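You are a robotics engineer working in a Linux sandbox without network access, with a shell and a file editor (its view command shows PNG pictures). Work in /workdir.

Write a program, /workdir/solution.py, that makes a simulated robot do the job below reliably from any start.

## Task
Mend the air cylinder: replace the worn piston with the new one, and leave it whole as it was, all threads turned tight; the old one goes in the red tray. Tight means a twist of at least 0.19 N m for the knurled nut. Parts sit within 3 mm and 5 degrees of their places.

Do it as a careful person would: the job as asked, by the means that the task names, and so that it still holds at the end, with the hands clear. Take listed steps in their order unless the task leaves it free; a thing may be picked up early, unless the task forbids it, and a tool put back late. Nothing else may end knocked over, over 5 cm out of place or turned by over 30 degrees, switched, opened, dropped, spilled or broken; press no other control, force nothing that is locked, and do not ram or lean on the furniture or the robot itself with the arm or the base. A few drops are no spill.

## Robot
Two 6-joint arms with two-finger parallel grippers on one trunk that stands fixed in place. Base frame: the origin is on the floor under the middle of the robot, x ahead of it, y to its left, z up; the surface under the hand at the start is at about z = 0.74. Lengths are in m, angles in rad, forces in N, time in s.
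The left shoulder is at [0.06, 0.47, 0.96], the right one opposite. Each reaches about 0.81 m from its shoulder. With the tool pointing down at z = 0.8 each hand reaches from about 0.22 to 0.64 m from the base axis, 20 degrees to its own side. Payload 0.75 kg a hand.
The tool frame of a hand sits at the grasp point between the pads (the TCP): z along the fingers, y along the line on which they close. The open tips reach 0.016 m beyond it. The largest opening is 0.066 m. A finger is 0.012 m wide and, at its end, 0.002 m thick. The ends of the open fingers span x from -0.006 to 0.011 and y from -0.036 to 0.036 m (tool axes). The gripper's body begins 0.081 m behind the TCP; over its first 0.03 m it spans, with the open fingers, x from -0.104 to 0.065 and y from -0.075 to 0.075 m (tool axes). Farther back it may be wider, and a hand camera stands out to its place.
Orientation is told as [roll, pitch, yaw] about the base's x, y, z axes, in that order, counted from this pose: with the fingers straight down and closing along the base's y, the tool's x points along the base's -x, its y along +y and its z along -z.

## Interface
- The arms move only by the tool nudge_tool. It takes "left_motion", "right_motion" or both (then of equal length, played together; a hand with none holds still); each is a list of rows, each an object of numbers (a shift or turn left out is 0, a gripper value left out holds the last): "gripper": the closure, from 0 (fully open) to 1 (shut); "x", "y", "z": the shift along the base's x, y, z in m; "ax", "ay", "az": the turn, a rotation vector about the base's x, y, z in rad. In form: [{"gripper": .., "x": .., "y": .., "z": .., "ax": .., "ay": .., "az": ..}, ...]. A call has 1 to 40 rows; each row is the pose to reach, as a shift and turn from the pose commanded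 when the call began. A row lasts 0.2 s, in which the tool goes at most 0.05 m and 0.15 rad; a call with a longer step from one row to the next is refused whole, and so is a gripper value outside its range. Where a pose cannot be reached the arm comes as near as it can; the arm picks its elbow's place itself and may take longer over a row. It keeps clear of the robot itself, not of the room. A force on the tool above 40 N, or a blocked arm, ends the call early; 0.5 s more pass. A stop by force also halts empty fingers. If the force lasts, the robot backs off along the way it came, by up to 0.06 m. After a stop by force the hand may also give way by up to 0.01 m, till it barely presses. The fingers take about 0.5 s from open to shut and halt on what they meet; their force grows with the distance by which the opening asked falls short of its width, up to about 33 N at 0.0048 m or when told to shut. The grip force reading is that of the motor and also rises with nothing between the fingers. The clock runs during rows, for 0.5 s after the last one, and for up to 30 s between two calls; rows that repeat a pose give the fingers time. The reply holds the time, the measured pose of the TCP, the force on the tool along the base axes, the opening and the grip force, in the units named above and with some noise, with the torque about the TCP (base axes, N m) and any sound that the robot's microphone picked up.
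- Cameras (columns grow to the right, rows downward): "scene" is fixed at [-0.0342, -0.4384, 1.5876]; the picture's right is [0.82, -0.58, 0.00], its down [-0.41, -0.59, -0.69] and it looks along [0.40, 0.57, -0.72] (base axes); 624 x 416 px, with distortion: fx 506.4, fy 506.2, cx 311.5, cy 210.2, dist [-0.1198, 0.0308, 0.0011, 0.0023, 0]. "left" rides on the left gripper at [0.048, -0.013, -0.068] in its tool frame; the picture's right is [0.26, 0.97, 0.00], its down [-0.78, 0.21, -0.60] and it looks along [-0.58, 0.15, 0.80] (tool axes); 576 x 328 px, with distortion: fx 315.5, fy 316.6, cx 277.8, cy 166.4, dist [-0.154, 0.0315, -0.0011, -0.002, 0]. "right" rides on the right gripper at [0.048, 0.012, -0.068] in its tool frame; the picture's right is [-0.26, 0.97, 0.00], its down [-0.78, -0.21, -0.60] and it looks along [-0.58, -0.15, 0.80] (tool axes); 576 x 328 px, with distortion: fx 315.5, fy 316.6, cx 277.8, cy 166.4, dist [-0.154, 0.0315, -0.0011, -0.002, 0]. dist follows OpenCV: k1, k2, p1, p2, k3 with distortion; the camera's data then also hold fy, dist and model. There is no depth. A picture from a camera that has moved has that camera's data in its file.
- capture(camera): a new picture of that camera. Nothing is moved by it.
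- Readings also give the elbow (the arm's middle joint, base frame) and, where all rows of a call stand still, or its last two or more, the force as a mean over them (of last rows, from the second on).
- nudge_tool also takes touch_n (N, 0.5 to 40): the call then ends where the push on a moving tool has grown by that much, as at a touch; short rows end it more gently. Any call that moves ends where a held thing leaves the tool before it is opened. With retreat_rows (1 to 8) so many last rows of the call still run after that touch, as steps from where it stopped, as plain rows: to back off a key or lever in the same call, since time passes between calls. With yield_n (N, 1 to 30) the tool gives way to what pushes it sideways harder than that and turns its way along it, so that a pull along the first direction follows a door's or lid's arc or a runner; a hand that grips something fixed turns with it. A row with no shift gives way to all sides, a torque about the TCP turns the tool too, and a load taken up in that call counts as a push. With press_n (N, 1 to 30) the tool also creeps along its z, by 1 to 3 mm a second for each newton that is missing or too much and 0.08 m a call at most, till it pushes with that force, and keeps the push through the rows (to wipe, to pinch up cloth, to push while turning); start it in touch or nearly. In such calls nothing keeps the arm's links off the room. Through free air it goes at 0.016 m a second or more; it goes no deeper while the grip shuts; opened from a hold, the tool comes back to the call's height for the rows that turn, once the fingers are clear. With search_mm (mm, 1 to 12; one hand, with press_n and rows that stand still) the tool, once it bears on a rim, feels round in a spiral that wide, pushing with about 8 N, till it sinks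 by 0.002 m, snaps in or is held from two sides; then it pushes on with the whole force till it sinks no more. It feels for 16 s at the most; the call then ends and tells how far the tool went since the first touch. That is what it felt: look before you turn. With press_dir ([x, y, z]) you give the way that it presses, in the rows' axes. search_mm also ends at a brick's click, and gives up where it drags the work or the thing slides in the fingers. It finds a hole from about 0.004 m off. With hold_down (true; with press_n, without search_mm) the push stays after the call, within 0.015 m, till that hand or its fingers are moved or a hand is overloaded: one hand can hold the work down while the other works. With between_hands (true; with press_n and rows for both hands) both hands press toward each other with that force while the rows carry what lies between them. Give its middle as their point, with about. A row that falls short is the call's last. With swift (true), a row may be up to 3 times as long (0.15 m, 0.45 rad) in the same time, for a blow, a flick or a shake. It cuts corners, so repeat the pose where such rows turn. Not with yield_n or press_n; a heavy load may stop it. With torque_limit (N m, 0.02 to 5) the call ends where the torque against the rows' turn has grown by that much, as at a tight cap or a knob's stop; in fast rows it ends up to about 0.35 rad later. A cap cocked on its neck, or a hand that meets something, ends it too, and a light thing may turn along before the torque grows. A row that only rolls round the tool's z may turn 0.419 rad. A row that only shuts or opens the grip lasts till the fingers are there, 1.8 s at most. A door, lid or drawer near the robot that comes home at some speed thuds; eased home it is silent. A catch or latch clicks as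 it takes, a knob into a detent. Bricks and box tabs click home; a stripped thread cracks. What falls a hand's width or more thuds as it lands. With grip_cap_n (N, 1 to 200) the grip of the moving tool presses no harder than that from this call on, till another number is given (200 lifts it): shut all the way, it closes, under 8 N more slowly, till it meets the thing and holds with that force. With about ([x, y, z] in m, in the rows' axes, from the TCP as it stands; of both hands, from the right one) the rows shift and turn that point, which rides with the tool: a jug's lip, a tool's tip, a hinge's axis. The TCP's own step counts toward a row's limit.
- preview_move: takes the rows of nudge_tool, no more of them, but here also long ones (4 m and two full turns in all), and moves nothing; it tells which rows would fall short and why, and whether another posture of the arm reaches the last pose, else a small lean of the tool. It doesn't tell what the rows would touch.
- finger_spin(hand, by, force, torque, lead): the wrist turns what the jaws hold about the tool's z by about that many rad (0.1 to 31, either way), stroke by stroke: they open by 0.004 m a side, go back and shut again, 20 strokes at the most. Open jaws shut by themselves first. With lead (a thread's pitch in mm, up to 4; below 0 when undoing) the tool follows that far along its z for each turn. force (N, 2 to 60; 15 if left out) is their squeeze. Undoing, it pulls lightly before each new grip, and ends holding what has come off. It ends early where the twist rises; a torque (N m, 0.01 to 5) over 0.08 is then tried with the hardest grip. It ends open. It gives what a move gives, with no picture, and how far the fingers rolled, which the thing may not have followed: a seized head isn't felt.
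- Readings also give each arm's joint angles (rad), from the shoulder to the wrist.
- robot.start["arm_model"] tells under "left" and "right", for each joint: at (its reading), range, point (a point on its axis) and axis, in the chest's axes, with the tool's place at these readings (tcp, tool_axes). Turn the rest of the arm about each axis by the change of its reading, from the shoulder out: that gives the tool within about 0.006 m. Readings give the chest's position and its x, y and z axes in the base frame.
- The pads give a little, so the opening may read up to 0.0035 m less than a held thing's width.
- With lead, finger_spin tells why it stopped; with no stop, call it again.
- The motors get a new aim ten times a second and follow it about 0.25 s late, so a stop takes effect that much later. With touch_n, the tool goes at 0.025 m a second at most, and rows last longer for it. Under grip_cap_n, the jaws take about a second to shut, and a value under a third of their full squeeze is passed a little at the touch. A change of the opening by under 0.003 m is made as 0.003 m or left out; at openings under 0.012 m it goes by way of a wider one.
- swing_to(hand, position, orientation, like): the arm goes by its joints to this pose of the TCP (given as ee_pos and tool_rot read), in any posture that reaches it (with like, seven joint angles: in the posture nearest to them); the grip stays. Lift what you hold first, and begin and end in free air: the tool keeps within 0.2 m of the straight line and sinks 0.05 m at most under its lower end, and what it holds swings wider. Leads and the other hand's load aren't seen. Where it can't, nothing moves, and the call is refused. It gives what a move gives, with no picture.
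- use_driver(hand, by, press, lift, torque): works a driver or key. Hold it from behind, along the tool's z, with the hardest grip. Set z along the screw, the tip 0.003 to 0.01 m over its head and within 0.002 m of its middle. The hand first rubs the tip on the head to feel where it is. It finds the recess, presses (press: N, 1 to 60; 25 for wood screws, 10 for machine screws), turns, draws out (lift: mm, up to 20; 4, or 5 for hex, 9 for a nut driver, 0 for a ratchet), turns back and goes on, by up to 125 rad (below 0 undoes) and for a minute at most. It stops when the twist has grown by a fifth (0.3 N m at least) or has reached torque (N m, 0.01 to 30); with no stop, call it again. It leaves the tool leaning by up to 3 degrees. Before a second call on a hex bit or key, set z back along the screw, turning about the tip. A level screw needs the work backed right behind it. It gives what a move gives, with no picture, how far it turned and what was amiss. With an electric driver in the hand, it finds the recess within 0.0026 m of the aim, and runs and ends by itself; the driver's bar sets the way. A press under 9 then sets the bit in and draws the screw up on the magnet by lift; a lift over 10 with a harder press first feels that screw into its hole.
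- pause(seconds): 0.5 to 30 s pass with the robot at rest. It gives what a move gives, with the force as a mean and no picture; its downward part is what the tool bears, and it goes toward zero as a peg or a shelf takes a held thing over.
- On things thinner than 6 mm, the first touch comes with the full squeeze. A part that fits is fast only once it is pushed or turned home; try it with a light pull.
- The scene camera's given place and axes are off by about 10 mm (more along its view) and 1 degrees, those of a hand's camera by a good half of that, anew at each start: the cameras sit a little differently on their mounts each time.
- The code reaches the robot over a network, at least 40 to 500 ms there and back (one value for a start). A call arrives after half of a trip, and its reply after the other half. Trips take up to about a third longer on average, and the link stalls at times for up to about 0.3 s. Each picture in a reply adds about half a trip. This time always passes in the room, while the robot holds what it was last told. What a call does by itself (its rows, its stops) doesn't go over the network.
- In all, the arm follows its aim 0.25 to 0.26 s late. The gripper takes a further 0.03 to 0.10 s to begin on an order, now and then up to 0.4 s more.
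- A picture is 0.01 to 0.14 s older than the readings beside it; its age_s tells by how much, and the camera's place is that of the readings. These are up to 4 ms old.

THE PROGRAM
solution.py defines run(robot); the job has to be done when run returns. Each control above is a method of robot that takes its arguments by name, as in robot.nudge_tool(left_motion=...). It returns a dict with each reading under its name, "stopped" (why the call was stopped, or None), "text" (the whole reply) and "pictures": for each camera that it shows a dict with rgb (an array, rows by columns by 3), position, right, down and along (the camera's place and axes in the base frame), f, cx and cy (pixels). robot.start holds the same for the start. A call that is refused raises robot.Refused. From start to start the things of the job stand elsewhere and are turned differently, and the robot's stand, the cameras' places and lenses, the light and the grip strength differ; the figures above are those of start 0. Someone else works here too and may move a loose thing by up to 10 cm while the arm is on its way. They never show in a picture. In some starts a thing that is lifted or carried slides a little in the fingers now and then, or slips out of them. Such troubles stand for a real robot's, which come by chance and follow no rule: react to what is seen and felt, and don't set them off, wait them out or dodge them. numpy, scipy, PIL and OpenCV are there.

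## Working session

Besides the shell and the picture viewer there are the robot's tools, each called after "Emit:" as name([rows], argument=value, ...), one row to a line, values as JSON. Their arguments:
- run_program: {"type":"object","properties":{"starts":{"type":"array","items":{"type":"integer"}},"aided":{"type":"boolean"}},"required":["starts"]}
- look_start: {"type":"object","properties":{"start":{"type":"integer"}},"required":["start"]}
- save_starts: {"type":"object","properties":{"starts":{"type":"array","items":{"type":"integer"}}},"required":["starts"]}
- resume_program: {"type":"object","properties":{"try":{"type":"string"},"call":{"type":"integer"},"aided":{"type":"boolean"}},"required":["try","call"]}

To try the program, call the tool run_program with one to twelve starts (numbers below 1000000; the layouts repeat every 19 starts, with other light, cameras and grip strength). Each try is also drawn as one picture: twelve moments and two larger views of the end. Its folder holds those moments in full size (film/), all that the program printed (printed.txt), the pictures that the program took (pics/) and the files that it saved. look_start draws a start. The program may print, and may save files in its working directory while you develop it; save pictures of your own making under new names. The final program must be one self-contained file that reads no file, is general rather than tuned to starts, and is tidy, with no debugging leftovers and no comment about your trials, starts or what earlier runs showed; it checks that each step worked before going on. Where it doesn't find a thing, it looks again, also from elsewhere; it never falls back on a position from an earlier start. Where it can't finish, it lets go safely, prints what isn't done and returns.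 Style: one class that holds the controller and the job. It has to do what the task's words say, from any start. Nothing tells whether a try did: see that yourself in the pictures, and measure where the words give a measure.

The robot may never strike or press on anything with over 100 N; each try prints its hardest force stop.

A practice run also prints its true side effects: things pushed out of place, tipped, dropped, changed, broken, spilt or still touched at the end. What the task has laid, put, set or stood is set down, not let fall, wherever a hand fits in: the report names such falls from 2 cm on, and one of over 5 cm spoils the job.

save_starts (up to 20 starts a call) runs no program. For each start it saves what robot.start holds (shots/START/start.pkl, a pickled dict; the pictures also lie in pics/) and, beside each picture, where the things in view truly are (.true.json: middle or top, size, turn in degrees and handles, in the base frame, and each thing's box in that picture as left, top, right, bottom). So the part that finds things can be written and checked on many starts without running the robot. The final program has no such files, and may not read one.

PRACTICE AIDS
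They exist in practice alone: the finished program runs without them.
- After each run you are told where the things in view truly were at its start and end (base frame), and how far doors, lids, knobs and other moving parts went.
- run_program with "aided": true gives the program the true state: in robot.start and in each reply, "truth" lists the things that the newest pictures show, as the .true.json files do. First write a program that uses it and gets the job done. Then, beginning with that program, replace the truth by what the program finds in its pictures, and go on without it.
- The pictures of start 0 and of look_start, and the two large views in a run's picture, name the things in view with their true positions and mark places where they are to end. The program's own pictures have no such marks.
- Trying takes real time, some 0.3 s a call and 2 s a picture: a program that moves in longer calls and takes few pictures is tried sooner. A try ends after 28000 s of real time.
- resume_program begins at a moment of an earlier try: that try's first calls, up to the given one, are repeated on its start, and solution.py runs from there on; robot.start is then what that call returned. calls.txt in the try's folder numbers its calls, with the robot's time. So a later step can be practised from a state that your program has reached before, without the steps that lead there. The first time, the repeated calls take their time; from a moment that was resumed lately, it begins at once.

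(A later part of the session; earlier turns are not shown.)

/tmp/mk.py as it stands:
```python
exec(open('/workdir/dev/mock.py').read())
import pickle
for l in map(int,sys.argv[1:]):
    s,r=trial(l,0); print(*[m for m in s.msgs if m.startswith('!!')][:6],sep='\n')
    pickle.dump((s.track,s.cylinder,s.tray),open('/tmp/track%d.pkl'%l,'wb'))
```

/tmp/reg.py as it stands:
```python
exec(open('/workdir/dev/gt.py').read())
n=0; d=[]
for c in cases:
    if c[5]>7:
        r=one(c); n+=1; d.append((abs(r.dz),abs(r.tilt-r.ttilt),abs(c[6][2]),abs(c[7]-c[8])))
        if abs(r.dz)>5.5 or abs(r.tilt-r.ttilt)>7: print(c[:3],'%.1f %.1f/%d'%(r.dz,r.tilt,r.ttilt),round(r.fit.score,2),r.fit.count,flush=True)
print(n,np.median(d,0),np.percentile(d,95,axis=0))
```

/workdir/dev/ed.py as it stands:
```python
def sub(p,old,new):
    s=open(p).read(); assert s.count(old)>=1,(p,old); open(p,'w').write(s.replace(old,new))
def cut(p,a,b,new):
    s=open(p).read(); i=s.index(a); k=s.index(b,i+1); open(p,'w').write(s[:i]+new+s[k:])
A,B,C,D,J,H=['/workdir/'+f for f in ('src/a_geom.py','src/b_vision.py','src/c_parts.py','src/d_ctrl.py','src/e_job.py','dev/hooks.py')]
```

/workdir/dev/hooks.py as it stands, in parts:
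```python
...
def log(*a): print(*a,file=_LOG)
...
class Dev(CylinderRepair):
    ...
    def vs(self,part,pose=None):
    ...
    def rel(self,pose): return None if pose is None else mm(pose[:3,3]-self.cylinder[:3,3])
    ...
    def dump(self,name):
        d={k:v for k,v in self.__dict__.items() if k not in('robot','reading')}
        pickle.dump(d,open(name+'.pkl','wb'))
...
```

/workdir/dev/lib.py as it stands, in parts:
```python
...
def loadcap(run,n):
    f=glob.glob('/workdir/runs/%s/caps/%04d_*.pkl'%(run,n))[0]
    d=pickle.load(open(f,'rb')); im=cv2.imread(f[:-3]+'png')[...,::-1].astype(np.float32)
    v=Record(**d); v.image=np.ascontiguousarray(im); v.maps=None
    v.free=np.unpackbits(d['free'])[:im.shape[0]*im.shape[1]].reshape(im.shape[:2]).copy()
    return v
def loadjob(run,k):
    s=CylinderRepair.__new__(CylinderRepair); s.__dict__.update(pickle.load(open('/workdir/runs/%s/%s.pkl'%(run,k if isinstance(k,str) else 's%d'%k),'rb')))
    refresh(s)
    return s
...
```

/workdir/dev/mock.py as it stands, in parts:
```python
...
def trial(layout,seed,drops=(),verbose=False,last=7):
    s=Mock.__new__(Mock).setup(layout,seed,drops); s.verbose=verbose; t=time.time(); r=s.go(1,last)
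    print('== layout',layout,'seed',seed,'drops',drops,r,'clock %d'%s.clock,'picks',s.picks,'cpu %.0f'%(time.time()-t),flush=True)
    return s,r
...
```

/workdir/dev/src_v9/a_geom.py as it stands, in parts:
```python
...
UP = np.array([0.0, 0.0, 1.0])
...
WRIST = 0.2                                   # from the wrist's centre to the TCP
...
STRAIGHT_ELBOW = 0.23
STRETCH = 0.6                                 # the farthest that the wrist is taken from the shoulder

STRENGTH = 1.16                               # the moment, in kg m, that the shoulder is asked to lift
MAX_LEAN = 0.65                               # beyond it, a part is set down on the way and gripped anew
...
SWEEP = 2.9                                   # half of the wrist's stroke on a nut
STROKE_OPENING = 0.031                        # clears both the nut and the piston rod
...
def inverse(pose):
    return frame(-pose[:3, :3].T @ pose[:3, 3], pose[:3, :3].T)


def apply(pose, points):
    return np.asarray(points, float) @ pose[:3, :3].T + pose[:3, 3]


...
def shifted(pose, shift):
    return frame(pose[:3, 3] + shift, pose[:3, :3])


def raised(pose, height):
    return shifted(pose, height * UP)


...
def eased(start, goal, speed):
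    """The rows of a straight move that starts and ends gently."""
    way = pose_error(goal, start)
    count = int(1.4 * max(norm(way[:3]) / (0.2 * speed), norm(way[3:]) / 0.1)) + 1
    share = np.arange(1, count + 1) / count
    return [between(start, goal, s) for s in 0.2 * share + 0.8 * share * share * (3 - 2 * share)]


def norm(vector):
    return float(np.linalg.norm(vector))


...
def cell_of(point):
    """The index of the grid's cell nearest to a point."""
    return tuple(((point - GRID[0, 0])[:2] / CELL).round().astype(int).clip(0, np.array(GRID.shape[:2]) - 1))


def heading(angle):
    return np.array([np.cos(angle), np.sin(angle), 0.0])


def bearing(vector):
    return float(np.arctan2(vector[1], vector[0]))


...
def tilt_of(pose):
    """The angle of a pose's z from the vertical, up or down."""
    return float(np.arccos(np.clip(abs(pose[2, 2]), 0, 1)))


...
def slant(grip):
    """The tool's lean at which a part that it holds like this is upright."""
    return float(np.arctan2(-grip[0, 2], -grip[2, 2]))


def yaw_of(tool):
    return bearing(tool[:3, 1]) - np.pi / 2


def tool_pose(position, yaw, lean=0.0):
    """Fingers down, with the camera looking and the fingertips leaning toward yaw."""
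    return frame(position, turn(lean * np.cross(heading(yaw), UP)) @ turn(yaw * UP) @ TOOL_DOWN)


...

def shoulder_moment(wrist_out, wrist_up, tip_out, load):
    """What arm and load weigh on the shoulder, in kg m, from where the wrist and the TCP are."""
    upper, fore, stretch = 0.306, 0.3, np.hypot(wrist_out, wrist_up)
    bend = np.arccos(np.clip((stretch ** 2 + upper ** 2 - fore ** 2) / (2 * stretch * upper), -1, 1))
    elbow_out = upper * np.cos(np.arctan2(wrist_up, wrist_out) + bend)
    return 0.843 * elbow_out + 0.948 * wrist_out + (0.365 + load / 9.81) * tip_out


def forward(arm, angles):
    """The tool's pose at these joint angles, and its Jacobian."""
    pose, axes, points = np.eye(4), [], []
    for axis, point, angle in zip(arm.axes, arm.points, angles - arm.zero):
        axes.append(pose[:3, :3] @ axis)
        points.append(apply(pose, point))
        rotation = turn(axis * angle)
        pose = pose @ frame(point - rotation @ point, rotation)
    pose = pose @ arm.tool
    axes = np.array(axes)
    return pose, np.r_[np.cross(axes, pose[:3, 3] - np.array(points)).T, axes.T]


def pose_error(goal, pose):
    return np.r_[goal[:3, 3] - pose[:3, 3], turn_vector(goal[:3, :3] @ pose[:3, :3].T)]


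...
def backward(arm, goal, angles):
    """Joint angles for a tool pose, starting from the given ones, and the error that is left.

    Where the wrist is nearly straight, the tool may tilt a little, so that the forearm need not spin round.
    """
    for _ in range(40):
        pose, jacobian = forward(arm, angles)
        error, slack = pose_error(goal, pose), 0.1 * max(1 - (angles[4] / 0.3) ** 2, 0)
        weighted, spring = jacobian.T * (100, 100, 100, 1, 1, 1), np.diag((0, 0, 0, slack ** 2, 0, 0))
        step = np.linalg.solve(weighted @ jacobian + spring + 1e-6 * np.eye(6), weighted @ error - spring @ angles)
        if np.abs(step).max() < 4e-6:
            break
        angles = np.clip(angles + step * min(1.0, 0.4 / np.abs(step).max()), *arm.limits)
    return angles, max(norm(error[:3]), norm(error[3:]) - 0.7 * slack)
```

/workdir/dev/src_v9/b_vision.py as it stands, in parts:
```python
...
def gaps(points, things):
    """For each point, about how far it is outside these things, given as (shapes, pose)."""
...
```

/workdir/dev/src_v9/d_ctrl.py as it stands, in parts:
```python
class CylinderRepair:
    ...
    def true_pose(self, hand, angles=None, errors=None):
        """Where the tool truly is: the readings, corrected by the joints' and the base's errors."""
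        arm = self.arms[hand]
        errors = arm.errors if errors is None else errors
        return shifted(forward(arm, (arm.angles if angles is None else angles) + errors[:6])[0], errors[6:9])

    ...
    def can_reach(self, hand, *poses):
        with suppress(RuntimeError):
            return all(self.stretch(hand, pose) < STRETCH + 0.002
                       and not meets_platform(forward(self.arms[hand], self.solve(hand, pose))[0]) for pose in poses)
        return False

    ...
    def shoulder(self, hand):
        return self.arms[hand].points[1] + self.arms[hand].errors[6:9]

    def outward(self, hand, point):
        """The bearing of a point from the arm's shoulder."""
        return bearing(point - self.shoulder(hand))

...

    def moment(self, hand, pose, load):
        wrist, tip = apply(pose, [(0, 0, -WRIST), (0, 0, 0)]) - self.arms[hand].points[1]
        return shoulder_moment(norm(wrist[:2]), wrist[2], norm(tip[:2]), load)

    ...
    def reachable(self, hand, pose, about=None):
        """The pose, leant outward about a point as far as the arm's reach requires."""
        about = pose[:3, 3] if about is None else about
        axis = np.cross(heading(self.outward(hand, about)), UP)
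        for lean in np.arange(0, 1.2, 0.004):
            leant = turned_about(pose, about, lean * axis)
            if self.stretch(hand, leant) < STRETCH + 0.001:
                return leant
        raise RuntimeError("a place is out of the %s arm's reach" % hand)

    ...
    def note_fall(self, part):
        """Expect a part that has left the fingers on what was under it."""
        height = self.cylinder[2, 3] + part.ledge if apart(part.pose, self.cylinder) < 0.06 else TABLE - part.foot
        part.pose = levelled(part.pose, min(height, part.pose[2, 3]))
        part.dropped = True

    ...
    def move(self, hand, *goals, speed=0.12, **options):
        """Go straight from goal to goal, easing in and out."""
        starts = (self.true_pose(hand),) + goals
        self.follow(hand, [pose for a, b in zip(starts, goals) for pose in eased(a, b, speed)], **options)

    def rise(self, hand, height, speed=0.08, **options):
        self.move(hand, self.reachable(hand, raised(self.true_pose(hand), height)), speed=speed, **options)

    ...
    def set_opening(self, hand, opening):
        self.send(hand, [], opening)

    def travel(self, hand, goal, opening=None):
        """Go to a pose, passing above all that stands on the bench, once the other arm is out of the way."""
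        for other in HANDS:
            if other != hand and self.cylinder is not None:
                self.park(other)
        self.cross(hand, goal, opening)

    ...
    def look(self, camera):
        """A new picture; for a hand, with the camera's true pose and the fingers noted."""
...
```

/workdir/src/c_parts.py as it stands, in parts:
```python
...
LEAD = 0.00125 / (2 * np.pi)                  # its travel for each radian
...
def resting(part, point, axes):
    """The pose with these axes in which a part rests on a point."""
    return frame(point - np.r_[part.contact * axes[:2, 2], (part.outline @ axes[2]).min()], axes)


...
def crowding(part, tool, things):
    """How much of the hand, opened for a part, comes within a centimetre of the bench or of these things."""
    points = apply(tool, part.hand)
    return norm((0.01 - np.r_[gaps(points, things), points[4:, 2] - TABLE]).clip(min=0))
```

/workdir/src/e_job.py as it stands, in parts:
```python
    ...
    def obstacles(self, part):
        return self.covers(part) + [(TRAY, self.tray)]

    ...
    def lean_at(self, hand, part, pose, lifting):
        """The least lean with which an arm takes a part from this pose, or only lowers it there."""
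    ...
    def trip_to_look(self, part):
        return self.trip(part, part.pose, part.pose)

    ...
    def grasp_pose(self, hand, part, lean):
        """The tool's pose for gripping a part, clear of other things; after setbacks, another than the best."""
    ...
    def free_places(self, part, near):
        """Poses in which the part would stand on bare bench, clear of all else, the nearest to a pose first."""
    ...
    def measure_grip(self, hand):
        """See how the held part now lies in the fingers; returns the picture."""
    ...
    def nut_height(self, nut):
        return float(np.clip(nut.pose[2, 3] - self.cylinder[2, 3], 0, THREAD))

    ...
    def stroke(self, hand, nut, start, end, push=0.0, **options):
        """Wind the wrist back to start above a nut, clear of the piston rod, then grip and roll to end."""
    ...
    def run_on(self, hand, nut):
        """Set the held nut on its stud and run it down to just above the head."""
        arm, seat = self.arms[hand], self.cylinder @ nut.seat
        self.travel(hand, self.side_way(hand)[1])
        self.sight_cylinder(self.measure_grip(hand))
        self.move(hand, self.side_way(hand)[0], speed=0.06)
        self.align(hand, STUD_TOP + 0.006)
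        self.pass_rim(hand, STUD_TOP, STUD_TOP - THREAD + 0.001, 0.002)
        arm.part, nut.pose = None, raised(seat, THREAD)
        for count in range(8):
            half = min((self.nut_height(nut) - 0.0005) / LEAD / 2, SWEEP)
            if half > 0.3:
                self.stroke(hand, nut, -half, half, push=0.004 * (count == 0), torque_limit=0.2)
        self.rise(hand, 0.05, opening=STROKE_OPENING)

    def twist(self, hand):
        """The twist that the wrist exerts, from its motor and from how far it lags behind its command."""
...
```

```bash
cd /workdir; sed -n 209,232p runs/035_start116/dev.log | sed 's/ \+/ /g; s/\[(.*)\] //' | cut -c1-170; ls runs/035_start116/*.pkl | xargs -n1 basename | tr '\n' ' '; sed -n 1,131p dev/mock.py
```

```text
!! RECOVER the nut slipped out of the fingers | persist attempt run_on travel cross rise rise move follow follow send
 #510 near nut None NONE err [-78.8 71.2 0.5] tilt 0.0/180
 #510 scan right nut [] [148.5 47.8 -98. ] err [-5.5 -2.2 0.5] tilt 0.0/180
 #514 near nut [155.3 47. -80.3] err [ 1.3 -2.9 1.2] tilt 179.9/180
 #519 near nut [156. 46.9 -80.4] err [ 2. -3. 1.1] tilt 179.8/180
 #519 located nut right lean 0.00 [155.3 47. -80.3]
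 #522 r rise 0.032 pos -0.3 -0.4 26.0 | tilt 0.74 q7 -1.75 | lag 0 -16 9 4 -2 4 | F 4.5 1.2 -1.4 Mz 0.04 | open 0.0238 33.1
 #523 grip nut 0.58 42 13 contact [ 4.2 0. 12.3] axis [ 0.637 -0.001] at [156.5 45.9 -53. ] err [ 1.5 -2.6 1.5] tilt 177.0/180 F [4.5, 1.2, -1.4]
 #525 set_down nut [ 96.8 -117.8 -98. ] clear 35.6
 #530 grip nut 0.62 45 13 contact [ 5. 0.3 10.7] axis [ 0.676 -0.003] at [ 106.3 -111.8 -45. ] err [-1.2 -1.4 3.1] tilt 102.4/102 F [1.4, 0.7, -0.1]
 #531 r release z=2.5 tip 1.78 pos 480.6 -284.3 761.4 | tilt 0.62 q7 0.03 | lag -2 7 8 0 -9 -1 | F 3.9 1.9 9.1 Mz -0.04 | open 0.0238 33.2
!! RECOVER a pose is out of the right arm's reach | persist attempt locate locate travel cross rise rise move follow follow solve
!! RECOVER a pose is out of the right arm's reach | persist attempt locate locate travel cross rise rise move follow follow solve
!! RECOVER a pose is out of the right arm's reach | persist attempt locate locate travel cross rise rise move follow follow solve
 #545 near nut [ 108.3 -106.6 -84.1] err [-1.5 0. 1.9] tilt 90.1/90
 #545 located nut right lean 0.00 [ 108.2 -111.4 -80. ]
!! RECOVER a pose is out of the right arm's reach | persist attempt pick move follow follow solve
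!! RECOVER a pose is out of the right arm's reach | persist attempt locate locate travel cross move follow follow solve
 #557 near nut [ 109. -110.3 -85.1] err [-0.8 -3.6 0.9] tilt 90.1/90
 #557 located nut right lean 0.00 [ 108.3 -106.6 -84.1]
 #560 r rise 0.032 pos -0.3 0.6 29.1 | tilt 0.62 q7 -1.38 | lag -1 -9 4 -2 -2 3 | F 0.9 0.3 -2.1 Mz 0.01 | open 0.0238 33.6
 #561 grip nut 0.81 50 7 contact [ 3.6 0. 11.7] axis [0.848 0.013] at [ 109.9 -108.7 -54.4] err [-0.9 -3. 1.6] tilt 90.3/90 F [0.9, 0.3, -2.1]
 #563 set_down nut [ 96.8 -127.8 -98. ] clear 42.2
 #568 grip nut 0.72 43 13 contact [ 3.9 0.1 11.3] axis [0.869 0.012] at [ 100.5 -125. -60.4] err [-0.8 -1.4 1.3] tilt 24.8/22 F [2.3, 1.6, -1.0]
l114.pkl l118.pkl l161.pkl l165.pkl l208.pkl l212.pkl l255.pkl l259.pkl l274.pkl l278.pkl l302.pkl l311.pkl l329.pkl l333.pkl l352.pkl l356.pkl l398.pkl l402.pkl l449.pkl l453.pkl l495.pkl l499.pkl l519.pkl l545.pkl l557.pkl l575.pkl l592.pkl l634.pkl l638.pkl l67.pkl l672.pkl l704.pkl l738.pkl l770.pkl l785.pkl l800.pkl l814.pkl l829.pkl l840.pkl l855.pkl l870.pkl s0.pkl s1.pkl s2.pkl s3.pkl s4.pkl s5.pkl s6.pkl s7.pkl exec(open('/workdir/dev/lib.py').read())
import traceback, copy
class Abort(Exception): pass
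RUNS={0:'027_start0',1:'027_start1',2:'027_start2',3:'027_start3',4:'027_start4',5:'026_start5',7:'027_start7',10:'027_start10',11:'027_start11',13:'027_start13',15:'027_start15',17:'027_start17',18:'027_start18'}
for f in sorted(glob.glob('/workdir/runs/03*_start*/s1.pkl')+glob.glob('/workdir/runs/04*_start*/s1.pkl')):
    RUNS[int(f.split('start')[-1].split('/')[0])%19]=f.split('/')[-2]
CAM=loadcap('027_start10',207)
class Mock(CylinderRepair):
    verbose=False
    def setup(s,layout,seed,drops=()):
        s.__dict__.update({k:v for k,v in vars(loadjob(RUNS[layout],1)).items()})
        s.rng=np.random.default_rng(seed); s.clock=0; s.n=0; s.msgs=[]; s.recs=0; s.drops=list(drops); s.picks=0; s.spots=[]; s.track=[]
        s.reading={'left_ft_force':[0,0,0],'right_ft_force':[0,0,0],'left_ft_torque':[0,0,0],'right_ft_torque':[0,0,0],'left_opening':.066,'right_opening':.066}
        s.true={id(p):p.pose.copy() for p in s.parts}; s.held={h:None for h in HANDS}; s.fuse=None
        s.reserved=[]
        s.reserve_places()
        return s
    def say(s,*a):
        s.msgs.append(' '.join(str(x) for x in a))
        if s.verbose: print('t=%d'%s.clock,*a)
    def rel(s,p): return mm(p[:3,3]-s.cylinder[:3,3]).round().astype(int).tolist()
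    def read_pose(s,h): return forward(s.arms[h],s.arms[h].angles)[0]
    def anchor(s,h): a=s.arms[h]; a.command=s.holding_command(h,a.angles); s.clock+=1.5
    def things(s,but=None):
        return [('cyl',(BODY,s.cylinder)),('tray',(TRAY,s.tray))]+[(p.name,(p.shapes,s.true[id(p)])) for p in s.parts if p is not but]
    def fall(s,p):
        P=s.true[id(p)]; T=[t for n,t in s.things(p)]
        for k in range(3000):
            st=p.stances[s.rng.choice(len(p.stances),p={4:[.15,.55,.1,.2],1:[1],3:[.6,.4,0],2:[1,0]}[len(p.stances)])][0]
            xy=P[:2,3]+s.rng.normal(size=2)*(.03 if p.name=='nut' else .008)*(1+k/100)
            z=TABLE
            if np.abs(xy-s.cylinder[:2,3]).max()<.045 and p.name=='nut': z=s.cylinder[2,3]
            if p.name!='nut' and apart(P,s.cylinder)<.005: s.true[id(p)]=s.cylinder@p.seat; return
            yaw=s.rng.uniform(0,6.3) if p is not s.head else bearing(P[:3,0])+s.rng.normal()*.15
            Q=resting(p,np.r_[xy,z],turn(yaw*UP)@turn((0,st,0)))
            if gaps(apply(Q,p.outline)+.001*UP,T).min()>0 and gaps(apply(Q,[p.contact*UP]),T).min()>.007 and s.inland[cell_of(np.r_[xy,0])]>.012: s.true[id(p)]=Q; return
    def come_to_rest(s,p):
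        P=s.true[id(p)]
        if s.height_on_seat(p,P)<np.inf: s.true[id(p)]=raised(s.cylinder@p.seat,THREAD if p.name=='nut' else 0); return
        t=np.arccos(np.clip(P[2,2],-1,1))
        st=(0 if t<.6 else np.pi if t>2.4 else np.pi/2) if p.name=='nut' else 0 if t<.75 else 1.865
        ax=np.cross(UP,P[:3,2]); R=turn((st-t)*ax/max(norm(ax),1e-9))@P[:3,:3]
        low=apply(P,p.outline)[:,2].min()
        if low>TABLE+.012: s.say('!! released high',p.name,mm(low-TABLE))
        at=apply(P,p.contact*UP) if p.name=='nut' or st else P[:3,3]
        s.true[id(p)]=resting(p,np.r_[at[:2],TABLE+TRAY_FLOOR*(apart(P,s.tray)<.05)],R)
    def send(s,h,commands,opening=None,**o):
        a=s.arms[h]; a.parked=False; s.n+=1; s.clock+=.8+.2*len(commands)+.6*(opening is not None); stopped=False
        if s.clock>3500: raise Abort('clock')
        if len(commands)+(opening is not None)>40: s.say('!! too many rows')
        if opening is not None:
            if opening>0:
                if s.held[h]:
                    p=s.held[h][0]; s.held[h]=None; s.come_to_rest(p); s.fuse=None
                s.reading[h+'_opening']=min(opening,.066)
            elif not s.held[h]:
                tool=s.true_pose(h); s.reading[h+'_opening']=0
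                for p in s.parts:
                    c=apply(inverse(tool)@s.true[id(p)],p.contact*UP)
                    if p.width>s.reading[h+'_opening'] and abs(c[1])<.01 and abs(c[0]-.003)<.012 and -.02<c[2]<.018:
                        s.reading[h+'_opening']=p.width
                        if not (p.name=='nut' and s.height_on_seat(p,s.true[id(p)])<np.inf): s.held[h]=(p,inverse(tool)@s.true[id(p)])
        if a.part and not s.held[h] and s.reading[h+'_opening']>0: s.true[id(a.part)]=a.part.pose.copy(); s.held[h]=(a.part,a.grip.copy())
        if not a.part and s.held[h] and s.held[h][0].name=='nut' and s.height_on_seat(s.held[h][0])<.009: p=s.held[h][0]; s.held[h]=None; s.come_to_rest(p)
        worst={}
        for k,c in enumerate(commands):
            way=pose_error(forward(a,c)[0],forward(a,a.command)[0])
            if norm(way[:3])>.05 or (norm(way[3:])>.15 and np.abs(c-a.command)[:5].max()>.03): s.say('!! long row',way)
            q=c-(s.holding_command(h,c)-c); fr=FRICTION+FRICTION_BY_MOMENT*s.moment(h,forward(a,q)[0],a.load); q=np.clip(a.angles,q-fr,q+fr)
            if meets_platform(shifted(forward(a,q)[0],(.008,0,0))): s.say('!! platform',h,s.where()); stopped=True; break
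            a.angles=q; a.command=c; tool=s.true_pose(h)
            if s.held[h]: s.true[id(s.held[h][0])]=tool@s.held[h][1]; s.track.append((s.held[h][0].name,s.true[id(s.held[h][0])][:3,3]-s.cylinder[:3,3]))
            if tool[2,3]<.95 and (k%2==0 or k==len(commands)-1):
                pts=apply(tool,hand_points(s.reading[h+'_opening']+.002)); but=s.held[h][0] if s.held[h] else None
                for n,t in s.things(but):
                    if norm(t[1][:2,3]-tool[:2,3])<.3:
                        worst[n]=min(worst.get(n,1),gaps(pts,[t]).min())
                        if but and apart(s.true[id(but)],s.cylinder@but.seat)>.006: worst['load-'+n]=min(worst.get('load-'+n,1),gaps(apply(s.true[id(but)],but.outline),[t]).min()+.002)
                worst['table']=min(worst.get('table',1),pts[:,2].min()-TABLE+.002)
            if s.fuse is not None and s.held[h]:
                s.fuse-=1
                if s.fuse<0:
                    p=s.held[h][0]; at=s.rel(s.true[id(p)]); s.held[h]=None; s.fall(p); s.fuse=None; s.reading[h+'_opening']=0; stopped=True
                    s.say('-- slip',p.name,at,'->',s.rel(s.true[id(p)]),round(np.degrees(np.arccos(np.clip(s.true[id(p)][2,2],-1,1))))); break
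        for n,g in worst.items():
            if g<-.002: s.say('!! touch',h,n,mm(g),s.where())
        if a.part: a.part.pose=s.true_pose(h)@a.grip
        if stopped: s.anchor(h)
        if a.part and not s.holds(h,a.part):
            part,a.part,a.load=a.part,None,0.; s.note_fall(part); raise RuntimeError('the %s slipped'%part.name)
        return not stopped
    def where(s): return ' '.join(f.name for f in traceback.extract_stack() if f.filename=='<string>' and f.name not in('follow','move','attempt','persist','bring','cross'))[-60:]
    def look(s,c): s.clock+=.6; return Record(camera=c,pose=s.camera_pose(c) if c in HANDS else None)
    def overview(s): return [s.look('scene')]+[s.look(h) for h in HANDS if s.arms[h].parked]
    def sees(s,v,p):
        if v.camera=='scene': return s.rng.random()<.5
        w=copy.copy(CAM); w.free=np.ones_like(CAM.free); add_fingers(w,s.mount(v.camera),s.opening(v.camera)); B=inverse(v.pose)
        E=visible_edges(w,p.shapes[p.sunk*(s.height_on_seat(p,s.true[id(p)])<1):],B@s.true[id(p)],[(sh,B@P) for n,(sh,P) in s.things(p)])
        return len(E)>(36 if p.name=='nut' else 45) and apply(B@s.true[id(p)],E[:,:3])[:,2].min()>0
    def sight_cylinder(s,v,search=False): return True
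    def fit_near(s,v,p):
        if p.name=='nut' and s.height_on_seat(p,s.true[id(p)])<np.inf and s.height_on_seat(p)<np.inf: s.true[id(p)]=p.pose.copy()
        ok=norm(s.true[id(p)][:2,3]-p.pose[:2,3])<.025 and s.sees(v,p)
        if not ok: s.say('  not near',p.name,s.rel(p.pose),'seen' if s.sees(v,p) else 'unseen')
        return s.true[id(p)].copy() if ok else None
    def scan(s,v,p,wrong=(),stances=3): return s.true[id(p)].copy() if s.sees(v,p) else None
    def watch(s): s.clock+=3
    def find_tray(s,views): s.clock+=1
    def measure_grip(s,h): s.clock+=1; return s.look(h)
    def twist(s,h): return .31
    def pick(s,h,p,lean):
        s.picks+=1
        s.fuse=None
        if s.picks in s.drops: s.fuse=int(s.rng.integers(2,55))
        s.say('pick',p.name,h,'lean %.2f'%lean,s.rel(p.pose),round(np.degrees(np.arccos(np.clip(p.pose[2,2],-1,1))))); super().pick(h,p,lean)
    def set_down(s,h,place,yaw,*a,**k): s.spots.append((s.arms[h].part.shapes,place)); s.say('   down',s.rel(place),'swing %.1f'%wrap(yaw-s.outward(h,place[:3,3]))); super().set_down(h,place,yaw,*a,**k)
    def recover(s):
        s.recs+=1; s.say('-- recover' if 'slipped' in str(sys.exc_info()[1]) else '!! recover',sys.exc_info()[1],' '.join(f.name for f in traceback.extract_tb(sys.exc_info()[2]))[-70:])
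        if s.recs>14: raise Abort('recs')
        super().recover()
    def go(s,first=1,last=7):
        try:
            for n,f in s.steps()[first:last]: f()
            return 'ok'
        except (RuntimeError,Abort) as e: return 'FAIL %s'%e
def trial(layout,seed,drops=(),verbose=False,last=7):
    s=Mock.__new__(Mock).setup(layout,seed,drops); s.verbose=verbose; t=time.time(); r=s.go(1,last)
    print('== layout',layout,'seed',seed,'drops',drops,r,'clock %d'%s.clock,'picks',s.picks,'cpu %.0f'%(time.time()-t),flush=True)
    return s,r
if sys.argv[0].endswith('mock.py'):
    for l in map(int,sys.argv[1:]): trial(l,0,verbose=True)
```

```bash
cd /workdir; cat > /tmp/a.py <<'E'
exec(open('/workdir/dev/lib.py').read())
s=loadjob('035_start116','l545'); h='right'; a=s.arms[h]
print(a.limits); print(a.angles)
nut=min(s.nuts,key=lambda n:n.pose[2,2])
g=s.grasp_pose(h,nut,0.0); above=s.reachable(h,raised(g,.03)); P=s.true_pose(h)
print('tilt',tilt_of(P),tilt_of(g),'yaw',yaw_of(P),yaw_of(g),'out',s.outward(h,g[:3,3]),g[:3,3],P[:3,3])
q=a.angles
for p in eased(P,above,.06)+eased(above,g,.06):
    q2,e=backward(a,shifted(p,-a.errors[6:9]),q+a.errors[:6]); print(q2.round(2),round(e,4)); q=q2-a.errors[:6]
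E
python3 /tmp/a.py
```

```text
[[-3.0543 -1.8151  0.23   -3.0543 -1.8326 -3.0543]
 [ 3.0543  1.2217  3.1067  3.0543  2.1991  3.0543]]
[ 0.4701  0.3618  2.2471 -0.0803 -0.1144  0.0418]
tilt 0.6205523604955333 0.6200000000000001 yaw 0.4395983735617275 0.4132418119840293 out 0.4417033616315619 [ 0.4685 -0.2879  0.7654] [ 0.4485 -0.2988  0.8002]
[ 0.43  0.37  2.23 -0.17 -0.08  0.2 ] 0.0004
[ 0.4   0.39  2.22 -0.74 -0.13  0.79] 0.001
[ 0.34  0.42  2.16 -1.44 -0.23  1.5 ] 0.0004
[ 0.32  0.43  2.12 -1.64 -0.27  1.71] 0.0001
[ 0.32  0.45  2.12 -1.59 -0.27  1.66] 0.0001
[ 0.32  0.48  2.12 -1.49 -0.27  1.56] 0.0001
[ 0.32  0.51  2.12 -1.4  -0.28  1.46] 0.0
[ 0.32  0.52  2.11 -1.36 -0.28  1.42] 0.0
```

```bash
cd /workdir; cat > /tmp/a.py <<'E'
exec(open('/workdir/dev/lib.py').read())
s=loadjob('035_start116','l545'); h='right'; a=s.arms[h]
a.angles=loadcap('035_start116',530).angles
P=s.true_pose(h); q=a.angles; print(q,P[:3,3])
for p in eased(P,raised(P,.02),.06)+eased(raised(P,.02),raised(P,.15),.12):
    G=shifted(p,-a.errors[6:9]); q2,e=backward(a,G,q+a.errors[:6]); E=pose_error(G,forward(a,q2)[0]); print(q2.round(2),round(e,4),round(norm(E[:3]),4),round(norm(E[3:]),3)); q=q2-a.errors[:6]
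E
python3 /tmp/a.py; cat /tmp/reg.txt
```

```text
[ 0.4697  1.0799  0.8018 -0.0604  1.8454  0.0265] [ 0.4786 -0.2848  0.7964]
[0.44 1.07 0.8  0.   1.88 0.  ] 0.0 0.0 0.0
[0.44 1.05 0.8  0.   1.9  0.  ] 0.0 0.0 0.0
[0.44 1.04 0.8  0.   1.91 0.  ] 0.0 0.0 0.0
[0.44 1.03 0.8  0.   1.93 0.  ] 0.0 0.0 0.0
[0.44 1.01 0.79 0.   1.96 0.  ] 0.0 0.0 0.0
[0.44 0.99 0.77 0.   2.   0.  ] 0.0 0.0 0.0
[0.44 0.97 0.73 0.   2.06 0.  ] 0.0 0.0 0.0
[0.44 0.95 0.68 0.   2.12 0.  ] 0.0 0.0 0.0
[0.44 0.95 0.63 0.   2.18 0.  ] 0.0 0.0 0.0
[0.44 0.95 0.57 0.   2.2  0.  ] 0.0356 0.0071 0.036
[0.44 0.96 0.53 0.   2.2  0.  ] 0.0687 0.0137 0.069
('030_start18', 559, 'nut') -0.9 169.2/180 0.54 39
```

```bash
cd /workdir; cat > /tmp/e.py <<'E'
exec(open('/workdir/dev/ed.py').read())
cut(A,"def shoulder_moment(","def forward(",'''def elbow_for(wrist_out, wrist_up):
    """How far out and up from the shoulder the elbow is when the wrist is here."""
    upper, fore, stretch = 0.306, 0.3, np.hypot(wrist_out, wrist_up)
    bend = np.arccos(np.clip((stretch ** 2 + upper ** 2 - fore ** 2) / (2 * stretch * upper), -1, 1))
    angle = np.arctan2(wrist_up, wrist_out) + bend
    return upper * np.cos(angle), upper * np.sin(angle)


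def shoulder_moment(wrist_out, wrist_up, tip_out, load):
    """What arm and load weigh on the shoulder, in kg m, from where the wrist and the TCP are."""
    return 0.843 * elbow_for(wrist_out, wrist_up)[0] + 0.948 * wrist_out + (0.365 + load / 9.81) * tip_out


''')
sub(A,"    return angles, max(norm(error[:3]), norm(error[3:]) - 0.7 * slack)","    return angles, max(norm(error[:3]) - 0.02 * slack, norm(error[3:]) - slack)")
sub(A,'''from the shoulder

STRENGTH''','''from the shoulder
WRIST_BEND = 2.12                             # the farthest that it is bent
STRENGTH''')
sub(D,'''    def moment(self, hand, pose, load):''','''    def wrist_bend(self, hand, pose):
        wrist = apply(pose, (0, 0, -WRIST)) - self.shoulder(hand)
        out, up = elbow_for(norm(wrist[:2]), wrist[2])
        forearm = wrist - out * heading(bearing(wrist)) - up * UP
        return np.arccos(np.clip(forearm @ pose[:3, 2] / norm(forearm), -1, 1))

    def moment(self, hand, pose, load):''')
sub(D,'''            if self.stretch(hand, leant) < STRETCH + 0.001:''','''            if self.stretch(hand, leant) < STRETCH + 0.001 and self.wrist_bend(hand, leant) < WRIST_BEND:''')
cut(J,'''        for count in range(8):
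            half = min(''','''        self.rise(hand, 0.05, opening=STROKE_OPENING)

    def twist''','''        steep = self.lean_at(hand, nut, seat, True) < 0.25 or self.trip_to_look(nut).hand == hand
        for count in range(8):
            half = min((self.nut_height(nut) - 0.0005) / LEAD / 2, SWEEP)
            if half > 0.3 and steep:
                self.stroke(hand, nut, -half, half, push=0.004 * (count == 0), torque_limit=0.2)
''')
sub(J,'''"""Set the held nut on its stud and run it down to just above the head."""''','''"""Set the held nut on its stud and, unless that is left to the other arm, run it down to near the head."""''')
E
python3 /tmp/e.py; cat > /tmp/a.py <<'E'
exec(open('/workdir/dev/lib.py').read())
s=loadjob('035_start116','l545'); h='right'; a=s.arms[h]
nut=min(s.nuts,key=lambda n:n.pose[2,2])
g=s.grasp_pose(h,nut,0.0); above=s.reachable(h,raised(g,.03)); P=s.true_pose(h); q=a.angles
def go(poses,q):
    for p in poses:
        G=shifted(p,-a.errors[6:9]); q2,e=backward(a,G,q+a.errors[:6]); E=pose_error(G,forward(a,q2)[0]); print(q2.round(2),round(e,4),round(norm(E[:3]),4),round(norm(E[3:]),3),round(s.wrist_bend(h,p),2)); q=q2-a.errors[:6]
go(eased(P,above,.06),q)
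a.angles=loadcap('035_start116',530).angles; P=s.true_pose(h)
go(eased(P,s.reachable(h,raised(P,.15)),.12),a.angles)
E
python3 /tmp/a.py; cat /tmp/reg.txt
```

```text
[ 0.43  0.37  2.23 -0.17 -0.08  0.2 ] -0.0015 0.0004 0.027 0.08
[ 0.4   0.39  2.22 -0.74 -0.13  0.79] -0.0006 0.001 0.053 0.14
[ 0.34  0.42  2.16 -1.44 -0.23  1.5 ] -0.0004 0.0004 0.02 0.23
[ 0.32  0.43  2.12 -1.64 -0.27  1.71] -0.0003 0.0001 0.003 0.27
[0.44 1.06 0.81 0.   1.88 0.  ] 0.0 0.0 0.0 1.88
[0.44 1.03 0.82 0.   1.9  0.  ] 0.0 0.0 0.0 1.89
[0.44 0.99 0.83 0.   1.92 0.  ] 0.0 0.0 0.0 1.92
[0.44 0.95 0.82 0.   1.95 0.  ] 0.0 0.0 0.0 1.95
[0.44 0.91 0.81 0.   1.99 0.  ] 0.0 0.0 0.0 1.99
[0.44 0.89 0.78 0.   2.03 0.  ] 0.0 0.0 0.0 2.03
[0.44 0.87 0.75 0.   2.07 0.  ] 0.0 0.0 0.0 2.07
[0.44 0.85 0.72 0.   2.1  0.  ] 0.0 0.0 0.0 2.1
[0.44 0.85 0.7  0.   2.12 0.  ] 0.0 0.0 0.0 2.12
('030_start18', 559, 'nut') -0.9 169.2/180 0.54 39
```

```bash
cd /workdir; cat > /tmp/a.py <<'E'
exec(open('/workdir/dev/mock.py').read())
for seed in map(int,sys.argv[1:]):
    rng=np.random.default_rng(seed); drops=tuple(sorted(set(rng.integers(1,17,3).tolist())))
    s,r=trial(seed%19,seed,drops)
    print(*[m for m in s.msgs if m.startswith('-- slip')][-1:],*[m for m in s.msgs if m.startswith('!!')][:1],sep='\n')
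    pickle.dump(vars(s),open('/tmp/fail%d.pkl'%seed,'wb'))
E
timeout 560 python3 /tmp/a.py 1007 1013 1019 1079 1083 1060 1076 2>&1 | cut -c1-170; cat /tmp/reg.txt
```

```text
== layout 0 seed 1007 drops (1, 2, 12) FAIL there is no room to grip the nut clock 337 picks 12 cpu 30
-- slip nut [-38, -66, 26] -> [-78, -25, -81] 180
!! recover there is no room to grip the nut persist attempt pick pick
== layout 6 seed 1013 drops (3, 8, 13) FAIL there is no room to grip the nut clock 505 picks 14 cpu 31
-- slip nut [38, 106, 33] -> [-14, 83, -86] 90
!! recover there is no room to grip the nut persist attempt pick pick
== layout 12 seed 1019 drops (2, 4, 6) FAIL there is no room to grip the nut clock 566 picks 13 cpu 32
-- slip nut [38, 106, 43] -> [90, 50, -86] 90
!! recover there is no room to grip the nut persist attempt pick pick
== layout 15 seed 1079 drops (2, 7, 16) FAIL there is no room to grip the nut clock 452 picks 13 cpu 32
-- slip nut [38, 102, 32] -> [5, 87, -86] 90
!! recover there is no room to grip the nut persist attempt pick pick
== layout 0 seed 1083 drops (4, 7, 9) FAIL there is no free place for the worn piston clock 1357 picks 20 cpu 52
-- slip worn piston [54, 199, -24] -> [166, 284, -98] 0
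!! recover there is no free place for the worn piston persist attempt put_aside
== layout 15 seed 1060 drops (2, 9, 16) FAIL a pose is out of the left arm's reach clock 544 picks 13 cpu 41
-- slip nut [38, 94, 31] -> [1, 90, -81] 180
!! recover there is no room to grip the nut persist attempt pick pick
== layout 12 seed 1076 drops (6, 8, 15) FAIL there is no room to grip the worn piston clock 689 picks 17 cpu 39
-- slip worn piston [9, 25, 41] -> [116, -92, -54] 107
!! recover there is no room to grip the worn piston persist attempt pick pick
('030_start18', 559, 'nut') -0.9 169.2/180 0.54 39
('032_start4', 119, 'nut') -4.4 1.2/180 0.66 39
('032_start4', 126, 'nut') -4.9 0.1/178 0.75 44
```

```bash
cd /workdir; grep -h "RECOVER" runs/03[0-9]_*/dev.log | sed 's/|.*//' | sort | uniq -c | sort -rn; python3 - <<'E'
import re,glob
P=[]
for f in sorted(glob.glob('/workdir/runs/03[2-9]_*/dev.log')):
    L=open(f).read().split('\n')
    for i,l in enumerate(L):
        if 'RECOVER the nut slipped' in l:
            for m in L[i+1:i+60]:
                k=re.search(r'near nut .*\] \[ *(-?[\d.]+) +(-?[\d.]+) +(-?[\d.]+) *\] err',m)
                if k: P.append((round(float(k[1])),round(float(k[2])),round(float(k[3])))); break
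print(len(P),[p for p in P if max(abs(p[0])-56,abs(p[1])-72)<45])
E
```

```text
     37 !! RECOVER the head is not to be found 
     27 !! RECOVER the nut slipped out of the fingers 
     27 !! RECOVER the nut is not to be found 
     16 !! RECOVER the worn piston is not to be found 
     12 !! RECOVER the left arm was held up 
      9 !! RECOVER the fingers missed the nut 
      9 !! RECOVER a pose is out of the right arm's reach 
      6 !! RECOVER the right arm was held up 
      6 !! RECOVER the head slipped out of the fingers 
      5 !! RECOVER the worn piston slipped out of the fingers 
      5 !! RECOVER the new piston slipped out of the fingers 
      4 !! RECOVER the new piston is not to be found 
      4 !! RECOVER the fingers came off a nut 
      4 !! RECOVER a pose is out of the left arm's reach 
      2 !! RECOVER something is in the way of the head 
      1 !! RECOVER the right wrist was held up 
      1 !! RECOVER the nut has tilted in the fingers 
      1 !! RECOVER the fingers missed the new piston 
      1 !! RECOVER something is in the way of the worn piston 
15 [(40, 87, -93), (-38, -103, -98), (77, 116, -86), (98, -116, -98)]
```

```bash
cd /workdir; cat /tmp/reg.txt; pgrep -f reg.py; (OMP_NUM_THREADS=1 python3 /tmp/mk.py 0 1 2 3 4 5 6 7 8 9 > /tmp/m1.txt 2>&1 &); OMP_NUM_THREADS=1 timeout 570 python3 /tmp/mk.py 10 11 12 13 14 15 16 17 18 > /tmp/m2.txt 2>&1; sleep 5; cat /tmp/m1.txt /tmp/m2.txt | grep -v '^$' | cut -c1-150; cat dev/drop.py dev/full.py dev/build.sh
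```

```text
('030_start18', 559, 'nut') -0.9 169.2/180 0.54 39
('032_start4', 119, 'nut') -4.4 1.2/180 0.66 39
('032_start4', 126, 'nut') -4.9 0.1/178 0.75 44
11352
== layout 0 seed 0 drops () ok clock 1259 picks 12 cpu 64
== layout 1 seed 0 drops () ok clock 1316 picks 14 cpu 71
== layout 2 seed 0 drops () ok clock 1221 picks 12 cpu 65
== layout 3 seed 0 drops () ok clock 1291 picks 12 cpu 65
== layout 4 seed 0 drops () ok clock 1265 picks 12 cpu 58
== layout 5 seed 0 drops () ok clock 1234 picks 12 cpu 34
== layout 6 seed 0 drops () ok clock 1292 picks 12 cpu 39
== layout 7 seed 0 drops () ok clock 1240 picks 12 cpu 44
== layout 8 seed 0 drops () ok clock 1305 picks 14 cpu 47
== layout 10 seed 0 drops () ok clock 1238 picks 12 cpu 71
== layout 11 seed 0 drops () ok clock 1290 picks 13 cpu 70
== layout 12 seed 0 drops () ok clock 1262 picks 13 cpu 67
== layout 13 seed 0 drops () ok clock 1287 picks 13 cpu 62
== layout 14 seed 0 drops () ok clock 1267 picks 13 cpu 49
== layout 15 seed 0 drops () ok clock 1235 picks 12 cpu 37
== layout 16 seed 0 drops () ok clock 1304 picks 12 cpu 38
== layout 17 seed 0 drops () ok clock 1281 picks 13 cpu 39
== layout 18 seed 0 drops () ok clock 1321 picks 14 cpu 46
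class Drop(Dev):
    fuse=None; chance={'head':.45,'worn piston':.6,'new piston':.6,'nut':0}; rng=None
    def call(self,name,**k):
        if name=='nudge_tool' and self.fuse is not None:
            h=[h for h in HANDS if h+'_motion' in k][0]; rows=k[h+'_motion']; p=self.arms[h].part
            if p:
                if self.fuse<len(rows):
                    rows=rows[:self.fuse+3][:36]; rows[min(self.fuse,len(rows)-1)]['gripper']=max(1-(p.width+.012)/.066,0); rows+=[dict(rows[-1])]*2+[dict(rows[-1],gripper=1.)]*2
                    self.fuse=None; rep=super().call(name,**{h+'_motion':rows}); log('!! DROP',p.name,self.rel(p.pose)); self.look('scene'); log('!!   fell',self.vs(p))
                    return dict(rep,stopped='dropped')
                self.fuse-=len(rows)
        return super().call(name,**k)
    def release(self,h): self.fuse=None; super().release(h)
    def pick(self,h,part,lean):
        self.fuse=None; super().pick(h,part,lean); key=(part.name,self.step); self.seen=getattr(self,'seen',set())
        if key not in self.seen and self.rng.random()<self.chance[part.name]: self.fuse=int(self.rng.integers(4,26))
        self.seen.add(key)
def run(robot):
    j=Drop(robot); j.truth=robot.start.get('truth'); j.last=6
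    j.rng=np.random.default_rng(int(abs(robot.start['left_ee_pos'][1]*1e4+robot.start['right_ee_pos'][1]*1e7)))
    with suppress(Abort): j.run()
    log('END',j.n,j.reading['clock'])
def run(robot):
    j=Dev(robot); j.truth=robot.start.get('truth')
    with suppress(Abort): j.run()
    log('END',j.n,j.reading['clock'])
#!/bin/bash
cd /workdir; cat src/*.py dev/hooks.py "$@" > solution.py; python3 -m py_compile solution.py
```

```bash
cd /workdir; cat > dev/topple.py <<'E'
class Top(Dev):
    def pick(self,h,part,lean):
        super().pick(h,part,lean); self.seen=getattr(self,'seen',set())
        if 'piston' in part.name and part.name not in self.seen:
            self.seen.add(part.name); arm=self.arms[h]; things=self.obstacles(part)
            places=self.free_places(part,part.pose)
            for k in range(4000):
                place=places[self.rng.integers(min(len(places),200+k))]; yaw=self.outward(h,place[:3,3])+self.rng.uniform(-2,2)
                axes=(tool_pose(UP,yaw,slant(arm.grip)+self.rng.choice([-1.05,1.05]))@arm.grip)[:3,:3]
                rest=resting(part,place[:3,3],axes); pose=rest@inverse(arm.grip)
                if tilt_of(pose)<1.25 and self.can_reach(h,pose,raised(pose,.1)) and gaps(apply(rest,part.outline),things).min()>.02 and crowding(part,pose,things)==0 and self.inland[cell_of(place[:3,3])]>.08 and self.moment(h,pose,5)<1.1: break
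            else: log('!! NO TOPPLE'); return
            self.travel(h,raised(pose,.02)); self.measure_grip(h); self.move(h,raised(resting(part,place[:3,3],(self.true_pose(h)@arm.grip)[:3,:3])@inverse(arm.grip),.001),speed=.03)
            arm.part,arm.load=None,0.; self.set_opening(h,.05); self.rise(h,.05); self.note_fall(part); self.look('scene'); log('!! TOPPLED',part.name,self.rel(part.pose),round(yaw,1),self.vs(part))
            raise RuntimeError('toppled')
def run(robot):
    j=Top(robot); j.truth=robot.start.get('truth'); j.last=5
    j.rng=np.random.default_rng(int(abs(robot.start['left_ee_pos'][1]*1e4+robot.start['right_ee_pos'][1]*1e7)))
    with suppress(Abort): j.run()
    log('END',j.n,j.reading['clock'])
E
dev/build.sh dev/topple.py; cat /tmp/reg.txt /tmp/m1.txt | tail -n 5 | cut -c1-150
```

```text
== layout 6 seed 0 drops () ok clock 1292 picks 12 cpu 39

== layout 7 seed 0 drops () ok clock 1240 picks 12 cpu 44

== layout 8 seed 0 drops () ok clock 1305 picks 14 cpu 47
```

Emit:
run_program(starts=[3,10,17,7], aided=true)

```text
start 3: the program ran to its end; ended at 906 s after 414 calls; force stops 0; side effects: none; picture: runs/036_start3/film.png
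truly, at the start (base frame, m): new piston middle [0.333, 0.22, 0.802], turned 21.0 degrees; cylinder head middle [0.426, -0.01, 0.839], turned -90.0 degrees; knurled nut middle [0.388, 0.028, 0.846], turned -90.0 degrees; knurled nut middle [0.464, 0.028, 0.846], turned -90.0 degrees; knurled nut middle [0.388, -0.048, 0.846], turned -90.0 degrees; knurled nut middle [0.464, -0.048, 0.846], turned -90.0 degrees; worn piston middle [0.426, -0.01, 0.832], turned -90.0 degrees; red tray top [0.52, 0.146, 0.744], turned 75.0 degrees; red tray middle [0.52, 0.146, 0.755], turned 75.0 degrees; black lead middle [0.388, 0.39, 0.743]; black plug middle [0.512, 0.365, 0.746], turned -90.0 degrees; black plug middle [0.512, 0.415, 0.746], turned -90.0 degrees; black lead middle [0.388, 0.49, 0.743]
truly, at the end (base frame, m): new piston middle [0.426, -0.01, 0.832], turned 13.0 degrees; cylinder head middle [0.334, -0.23, 0.757], turned -100.0 degrees; knurled nut middle [0.417, 0.189, 0.749], turned -81.0 degrees; knurled nut middle [0.388, 0.139, 0.749], turned -89.0 degrees; knurled nut middle [0.411, -0.16, 0.749], turned -139.0 degrees; knurled nut middle [0.36, -0.13, 0.749], turned -125.0 degrees; worn piston middle [0.522, 0.144, 0.806], turned -103.0 degrees; red tray top [0.521, 0.146, 0.744], turned 75.0 degrees; black lead middle [0.388, 0.39, 0.743]; black plug middle [0.512, 0.365, 0.746], turned -90.0 degrees
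The cylinder is mended.

start 10: the program ran to its end; ended at 883 s after 415 calls; force stops 0; side effects: none; picture: runs/036_start10/film.png
truly, at the start (base frame, m): new piston middle [0.323, 0.053, 0.802], turned 16.0 degrees; cylinder head middle [0.426, -0.11, 0.839], turned -90.0 degrees; knurled nut middle [0.388, -0.072, 0.846], turned -90.0 degrees; knurled nut middle [0.464, -0.072, 0.846], turned -90.0 degrees; knurled nut middle [0.388, -0.148, 0.846], turned -90.0 degrees; knurled nut middle [0.464, -0.148, 0.846], turned -90.0 degrees; worn piston middle [0.426, -0.11, 0.832], turned -90.0 degrees; red tray top [0.496, 0.083, 0.744], turned -69.0 degrees; red tray middle [0.496, 0.083, 0.755], turned -69.0 degrees; black lead middle [0.388, 0.29, 0.743]; black plug middle [0.512, 0.265, 0.746], turned -90.0 degrees; black lead middle [0.388, 0.39, 0.743]
truly, at the end (base frame, m): new piston middle [0.426, -0.11, 0.832], turned 107.0 degrees; cylinder head middle [0.33, -0.33, 0.757], turned -107.0 degrees; knurled nut middle [0.338, -0.24, 0.749], turned -126.0 degrees; knurled nut middle [0.459, -0.259, 0.749], turned -108.0 degrees; knurled nut middle [0.398, -0.249, 0.749], turned -129.0 degrees; knurled nut middle [0.52, -0.239, 0.749], turned -106.0 degrees; worn piston middle [0.495, 0.084, 0.806], turned -23.0 degrees; red tray top [0.496, 0.083, 0.744], turned -69.0 degrees; black lead middle [0.388, 0.39, 0.743]; black lead middle [0.388, 0.29, 0.743]; black plug middle [0.512, 0.464, 0.746], turned -90.0 degrees; black plug middle [0.512, 0.415, 0.746], turned -90.0 degrees; black plug middle [0.512, 0.365, 0.746], turned -90.0 degrees; black plug middle [0.512, 0.315, 0.746], turned -90.0 degrees; black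 plug middle [0.512, 0.265, 0.746], turned -90.0 degrees
The cylinder is mended.

start 17: the program ran to its end; ended at 954 s after 431 calls; force stops 0; side effects: none; picture: runs/036_start17/film.png
truly, at the start (base frame, m): new piston middle [0.509, -0.154, 0.802], turned 157.0 degrees; cylinder head middle [0.376, -0.06, 0.839], turned -90.0 degrees; knurled nut middle [0.338, -0.022, 0.846], turned -90.0 degrees; knurled nut middle [0.414, -0.022, 0.846], turned -90.0 degrees; knurled nut middle [0.338, -0.098, 0.846], turned -90.0 degrees; knurled nut middle [0.414, -0.098, 0.846], turned -90.0 degrees; worn piston middle [0.376, -0.06, 0.832], turned -90.0 degrees; red tray top [0.373, 0.178, 0.744], turned -58.0 degrees; red tray middle [0.373, 0.178, 0.755], turned -58.0 degrees; black lead middle [0.338, 0.34, 0.743]; black plug middle [0.462, 0.315, 0.746], turned -90.0 degrees
truly, at the end (base frame, m): new piston middle [0.376, -0.06, 0.832], turned -83.0 degrees; cylinder head middle [0.283, -0.28, 0.757], turned -102.0 degrees; knurled nut middle [0.422, -0.222, 0.749], turned -150.0 degrees; knurled nut middle [0.303, -0.18, 0.749], turned -124.0 degrees; knurled nut middle [0.362, -0.201, 0.749], turned -145.0 degrees; knurled nut middle [0.473, -0.251, 0.749], turned -108.0 degrees; worn piston middle [0.373, 0.181, 0.806], turned -155.0 degrees; red tray top [0.373, 0.178, 0.744], turned -58.0 degrees; black lead middle [0.338, 0.44, 0.743]; black lead middle [0.338, 0.34, 0.743]; black plug middle [0.462, 0.415, 0.746], turned -90.0 degrees; black plug middle [0.462, 0.365, 0.746], turned -90.0 degrees; black plug middle [0.462, 0.315, 0.746], turned -90.0 degrees; red tray middle [0.373, 0.178, 0.755], turned -58.0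 degrees
The cylinder is mended.

start 7: the program ran to its end; ended at 868 s after 338 calls; force stops 0; side effects: none; picture: runs/036_start7/film.png
truly, at the start (base frame, m): new piston middle [0.336, 0.238, 0.802], turned 59.0 degrees; cylinder head middle [0.426, 0.04, 0.839], turned -90.0 degrees; knurled nut middle [0.388, 0.078, 0.846], turned -90.0 degrees; knurled nut middle [0.464, 0.078, 0.846], turned -90.0 degrees; knurled nut middle [0.388, 0.002, 0.846], turned -90.0 degrees; knurled nut middle [0.464, 0.002, 0.846], turned -90.0 degrees; worn piston middle [0.426, 0.04, 0.832], turned -90.0 degrees; red tray top [0.542, 0.246, 0.744], turned -58.0 degrees; black lead middle [0.388, 0.44, 0.743]; black plug middle [0.512, 0.415, 0.746], turned -90.0 degrees; red tray middle [0.542, 0.246, 0.755], turned -58.0 degrees; black plug middle [0.512, 0.465, 0.746], turned -90.0 degrees; black lead middle [0.388, 0.54, 0.743]; black plug middle [0.512, 0.515, 0.746], turned -90.0 degrees
truly, at the end (base frame, m): new piston middle [0.426, 0.04, 0.832], turned 49.0 degrees; cylinder head middle [0.35, 0.338, 0.757], turned -95.0 degrees; knurled nut middle [0.457, 0.337, 0.749], turned -60.0 degrees; knurled nut middle [0.458, -0.102, 0.749], turned -122.0 degrees; worn piston middle [0.544, 0.247, 0.806], turned -65.0 degrees; red tray top [0.542, 0.246, 0.744], turned -58.0 degrees; black lead middle [0.388, 0.44, 0.743]; black lead middle [0.388, 0.54, 0.743]; black plug middle [0.512, 0.415, 0.746], turned -90.0 degrees; black plug middle [0.512, 0.465, 0.746], turned -90.0 degrees; black plug middle [0.512, 0.515, 0.746], turned -90.0 degrees; black plug middle [0.512, 0.565, 0.746], turned -90.0 degrees; black plug middle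 [0.512, 0.614, 0.746], turned -90.0 degrees; red tray middle [0.542, 0.246, 0.755], turned -58.0 degrees
The cylinder is mended.
```

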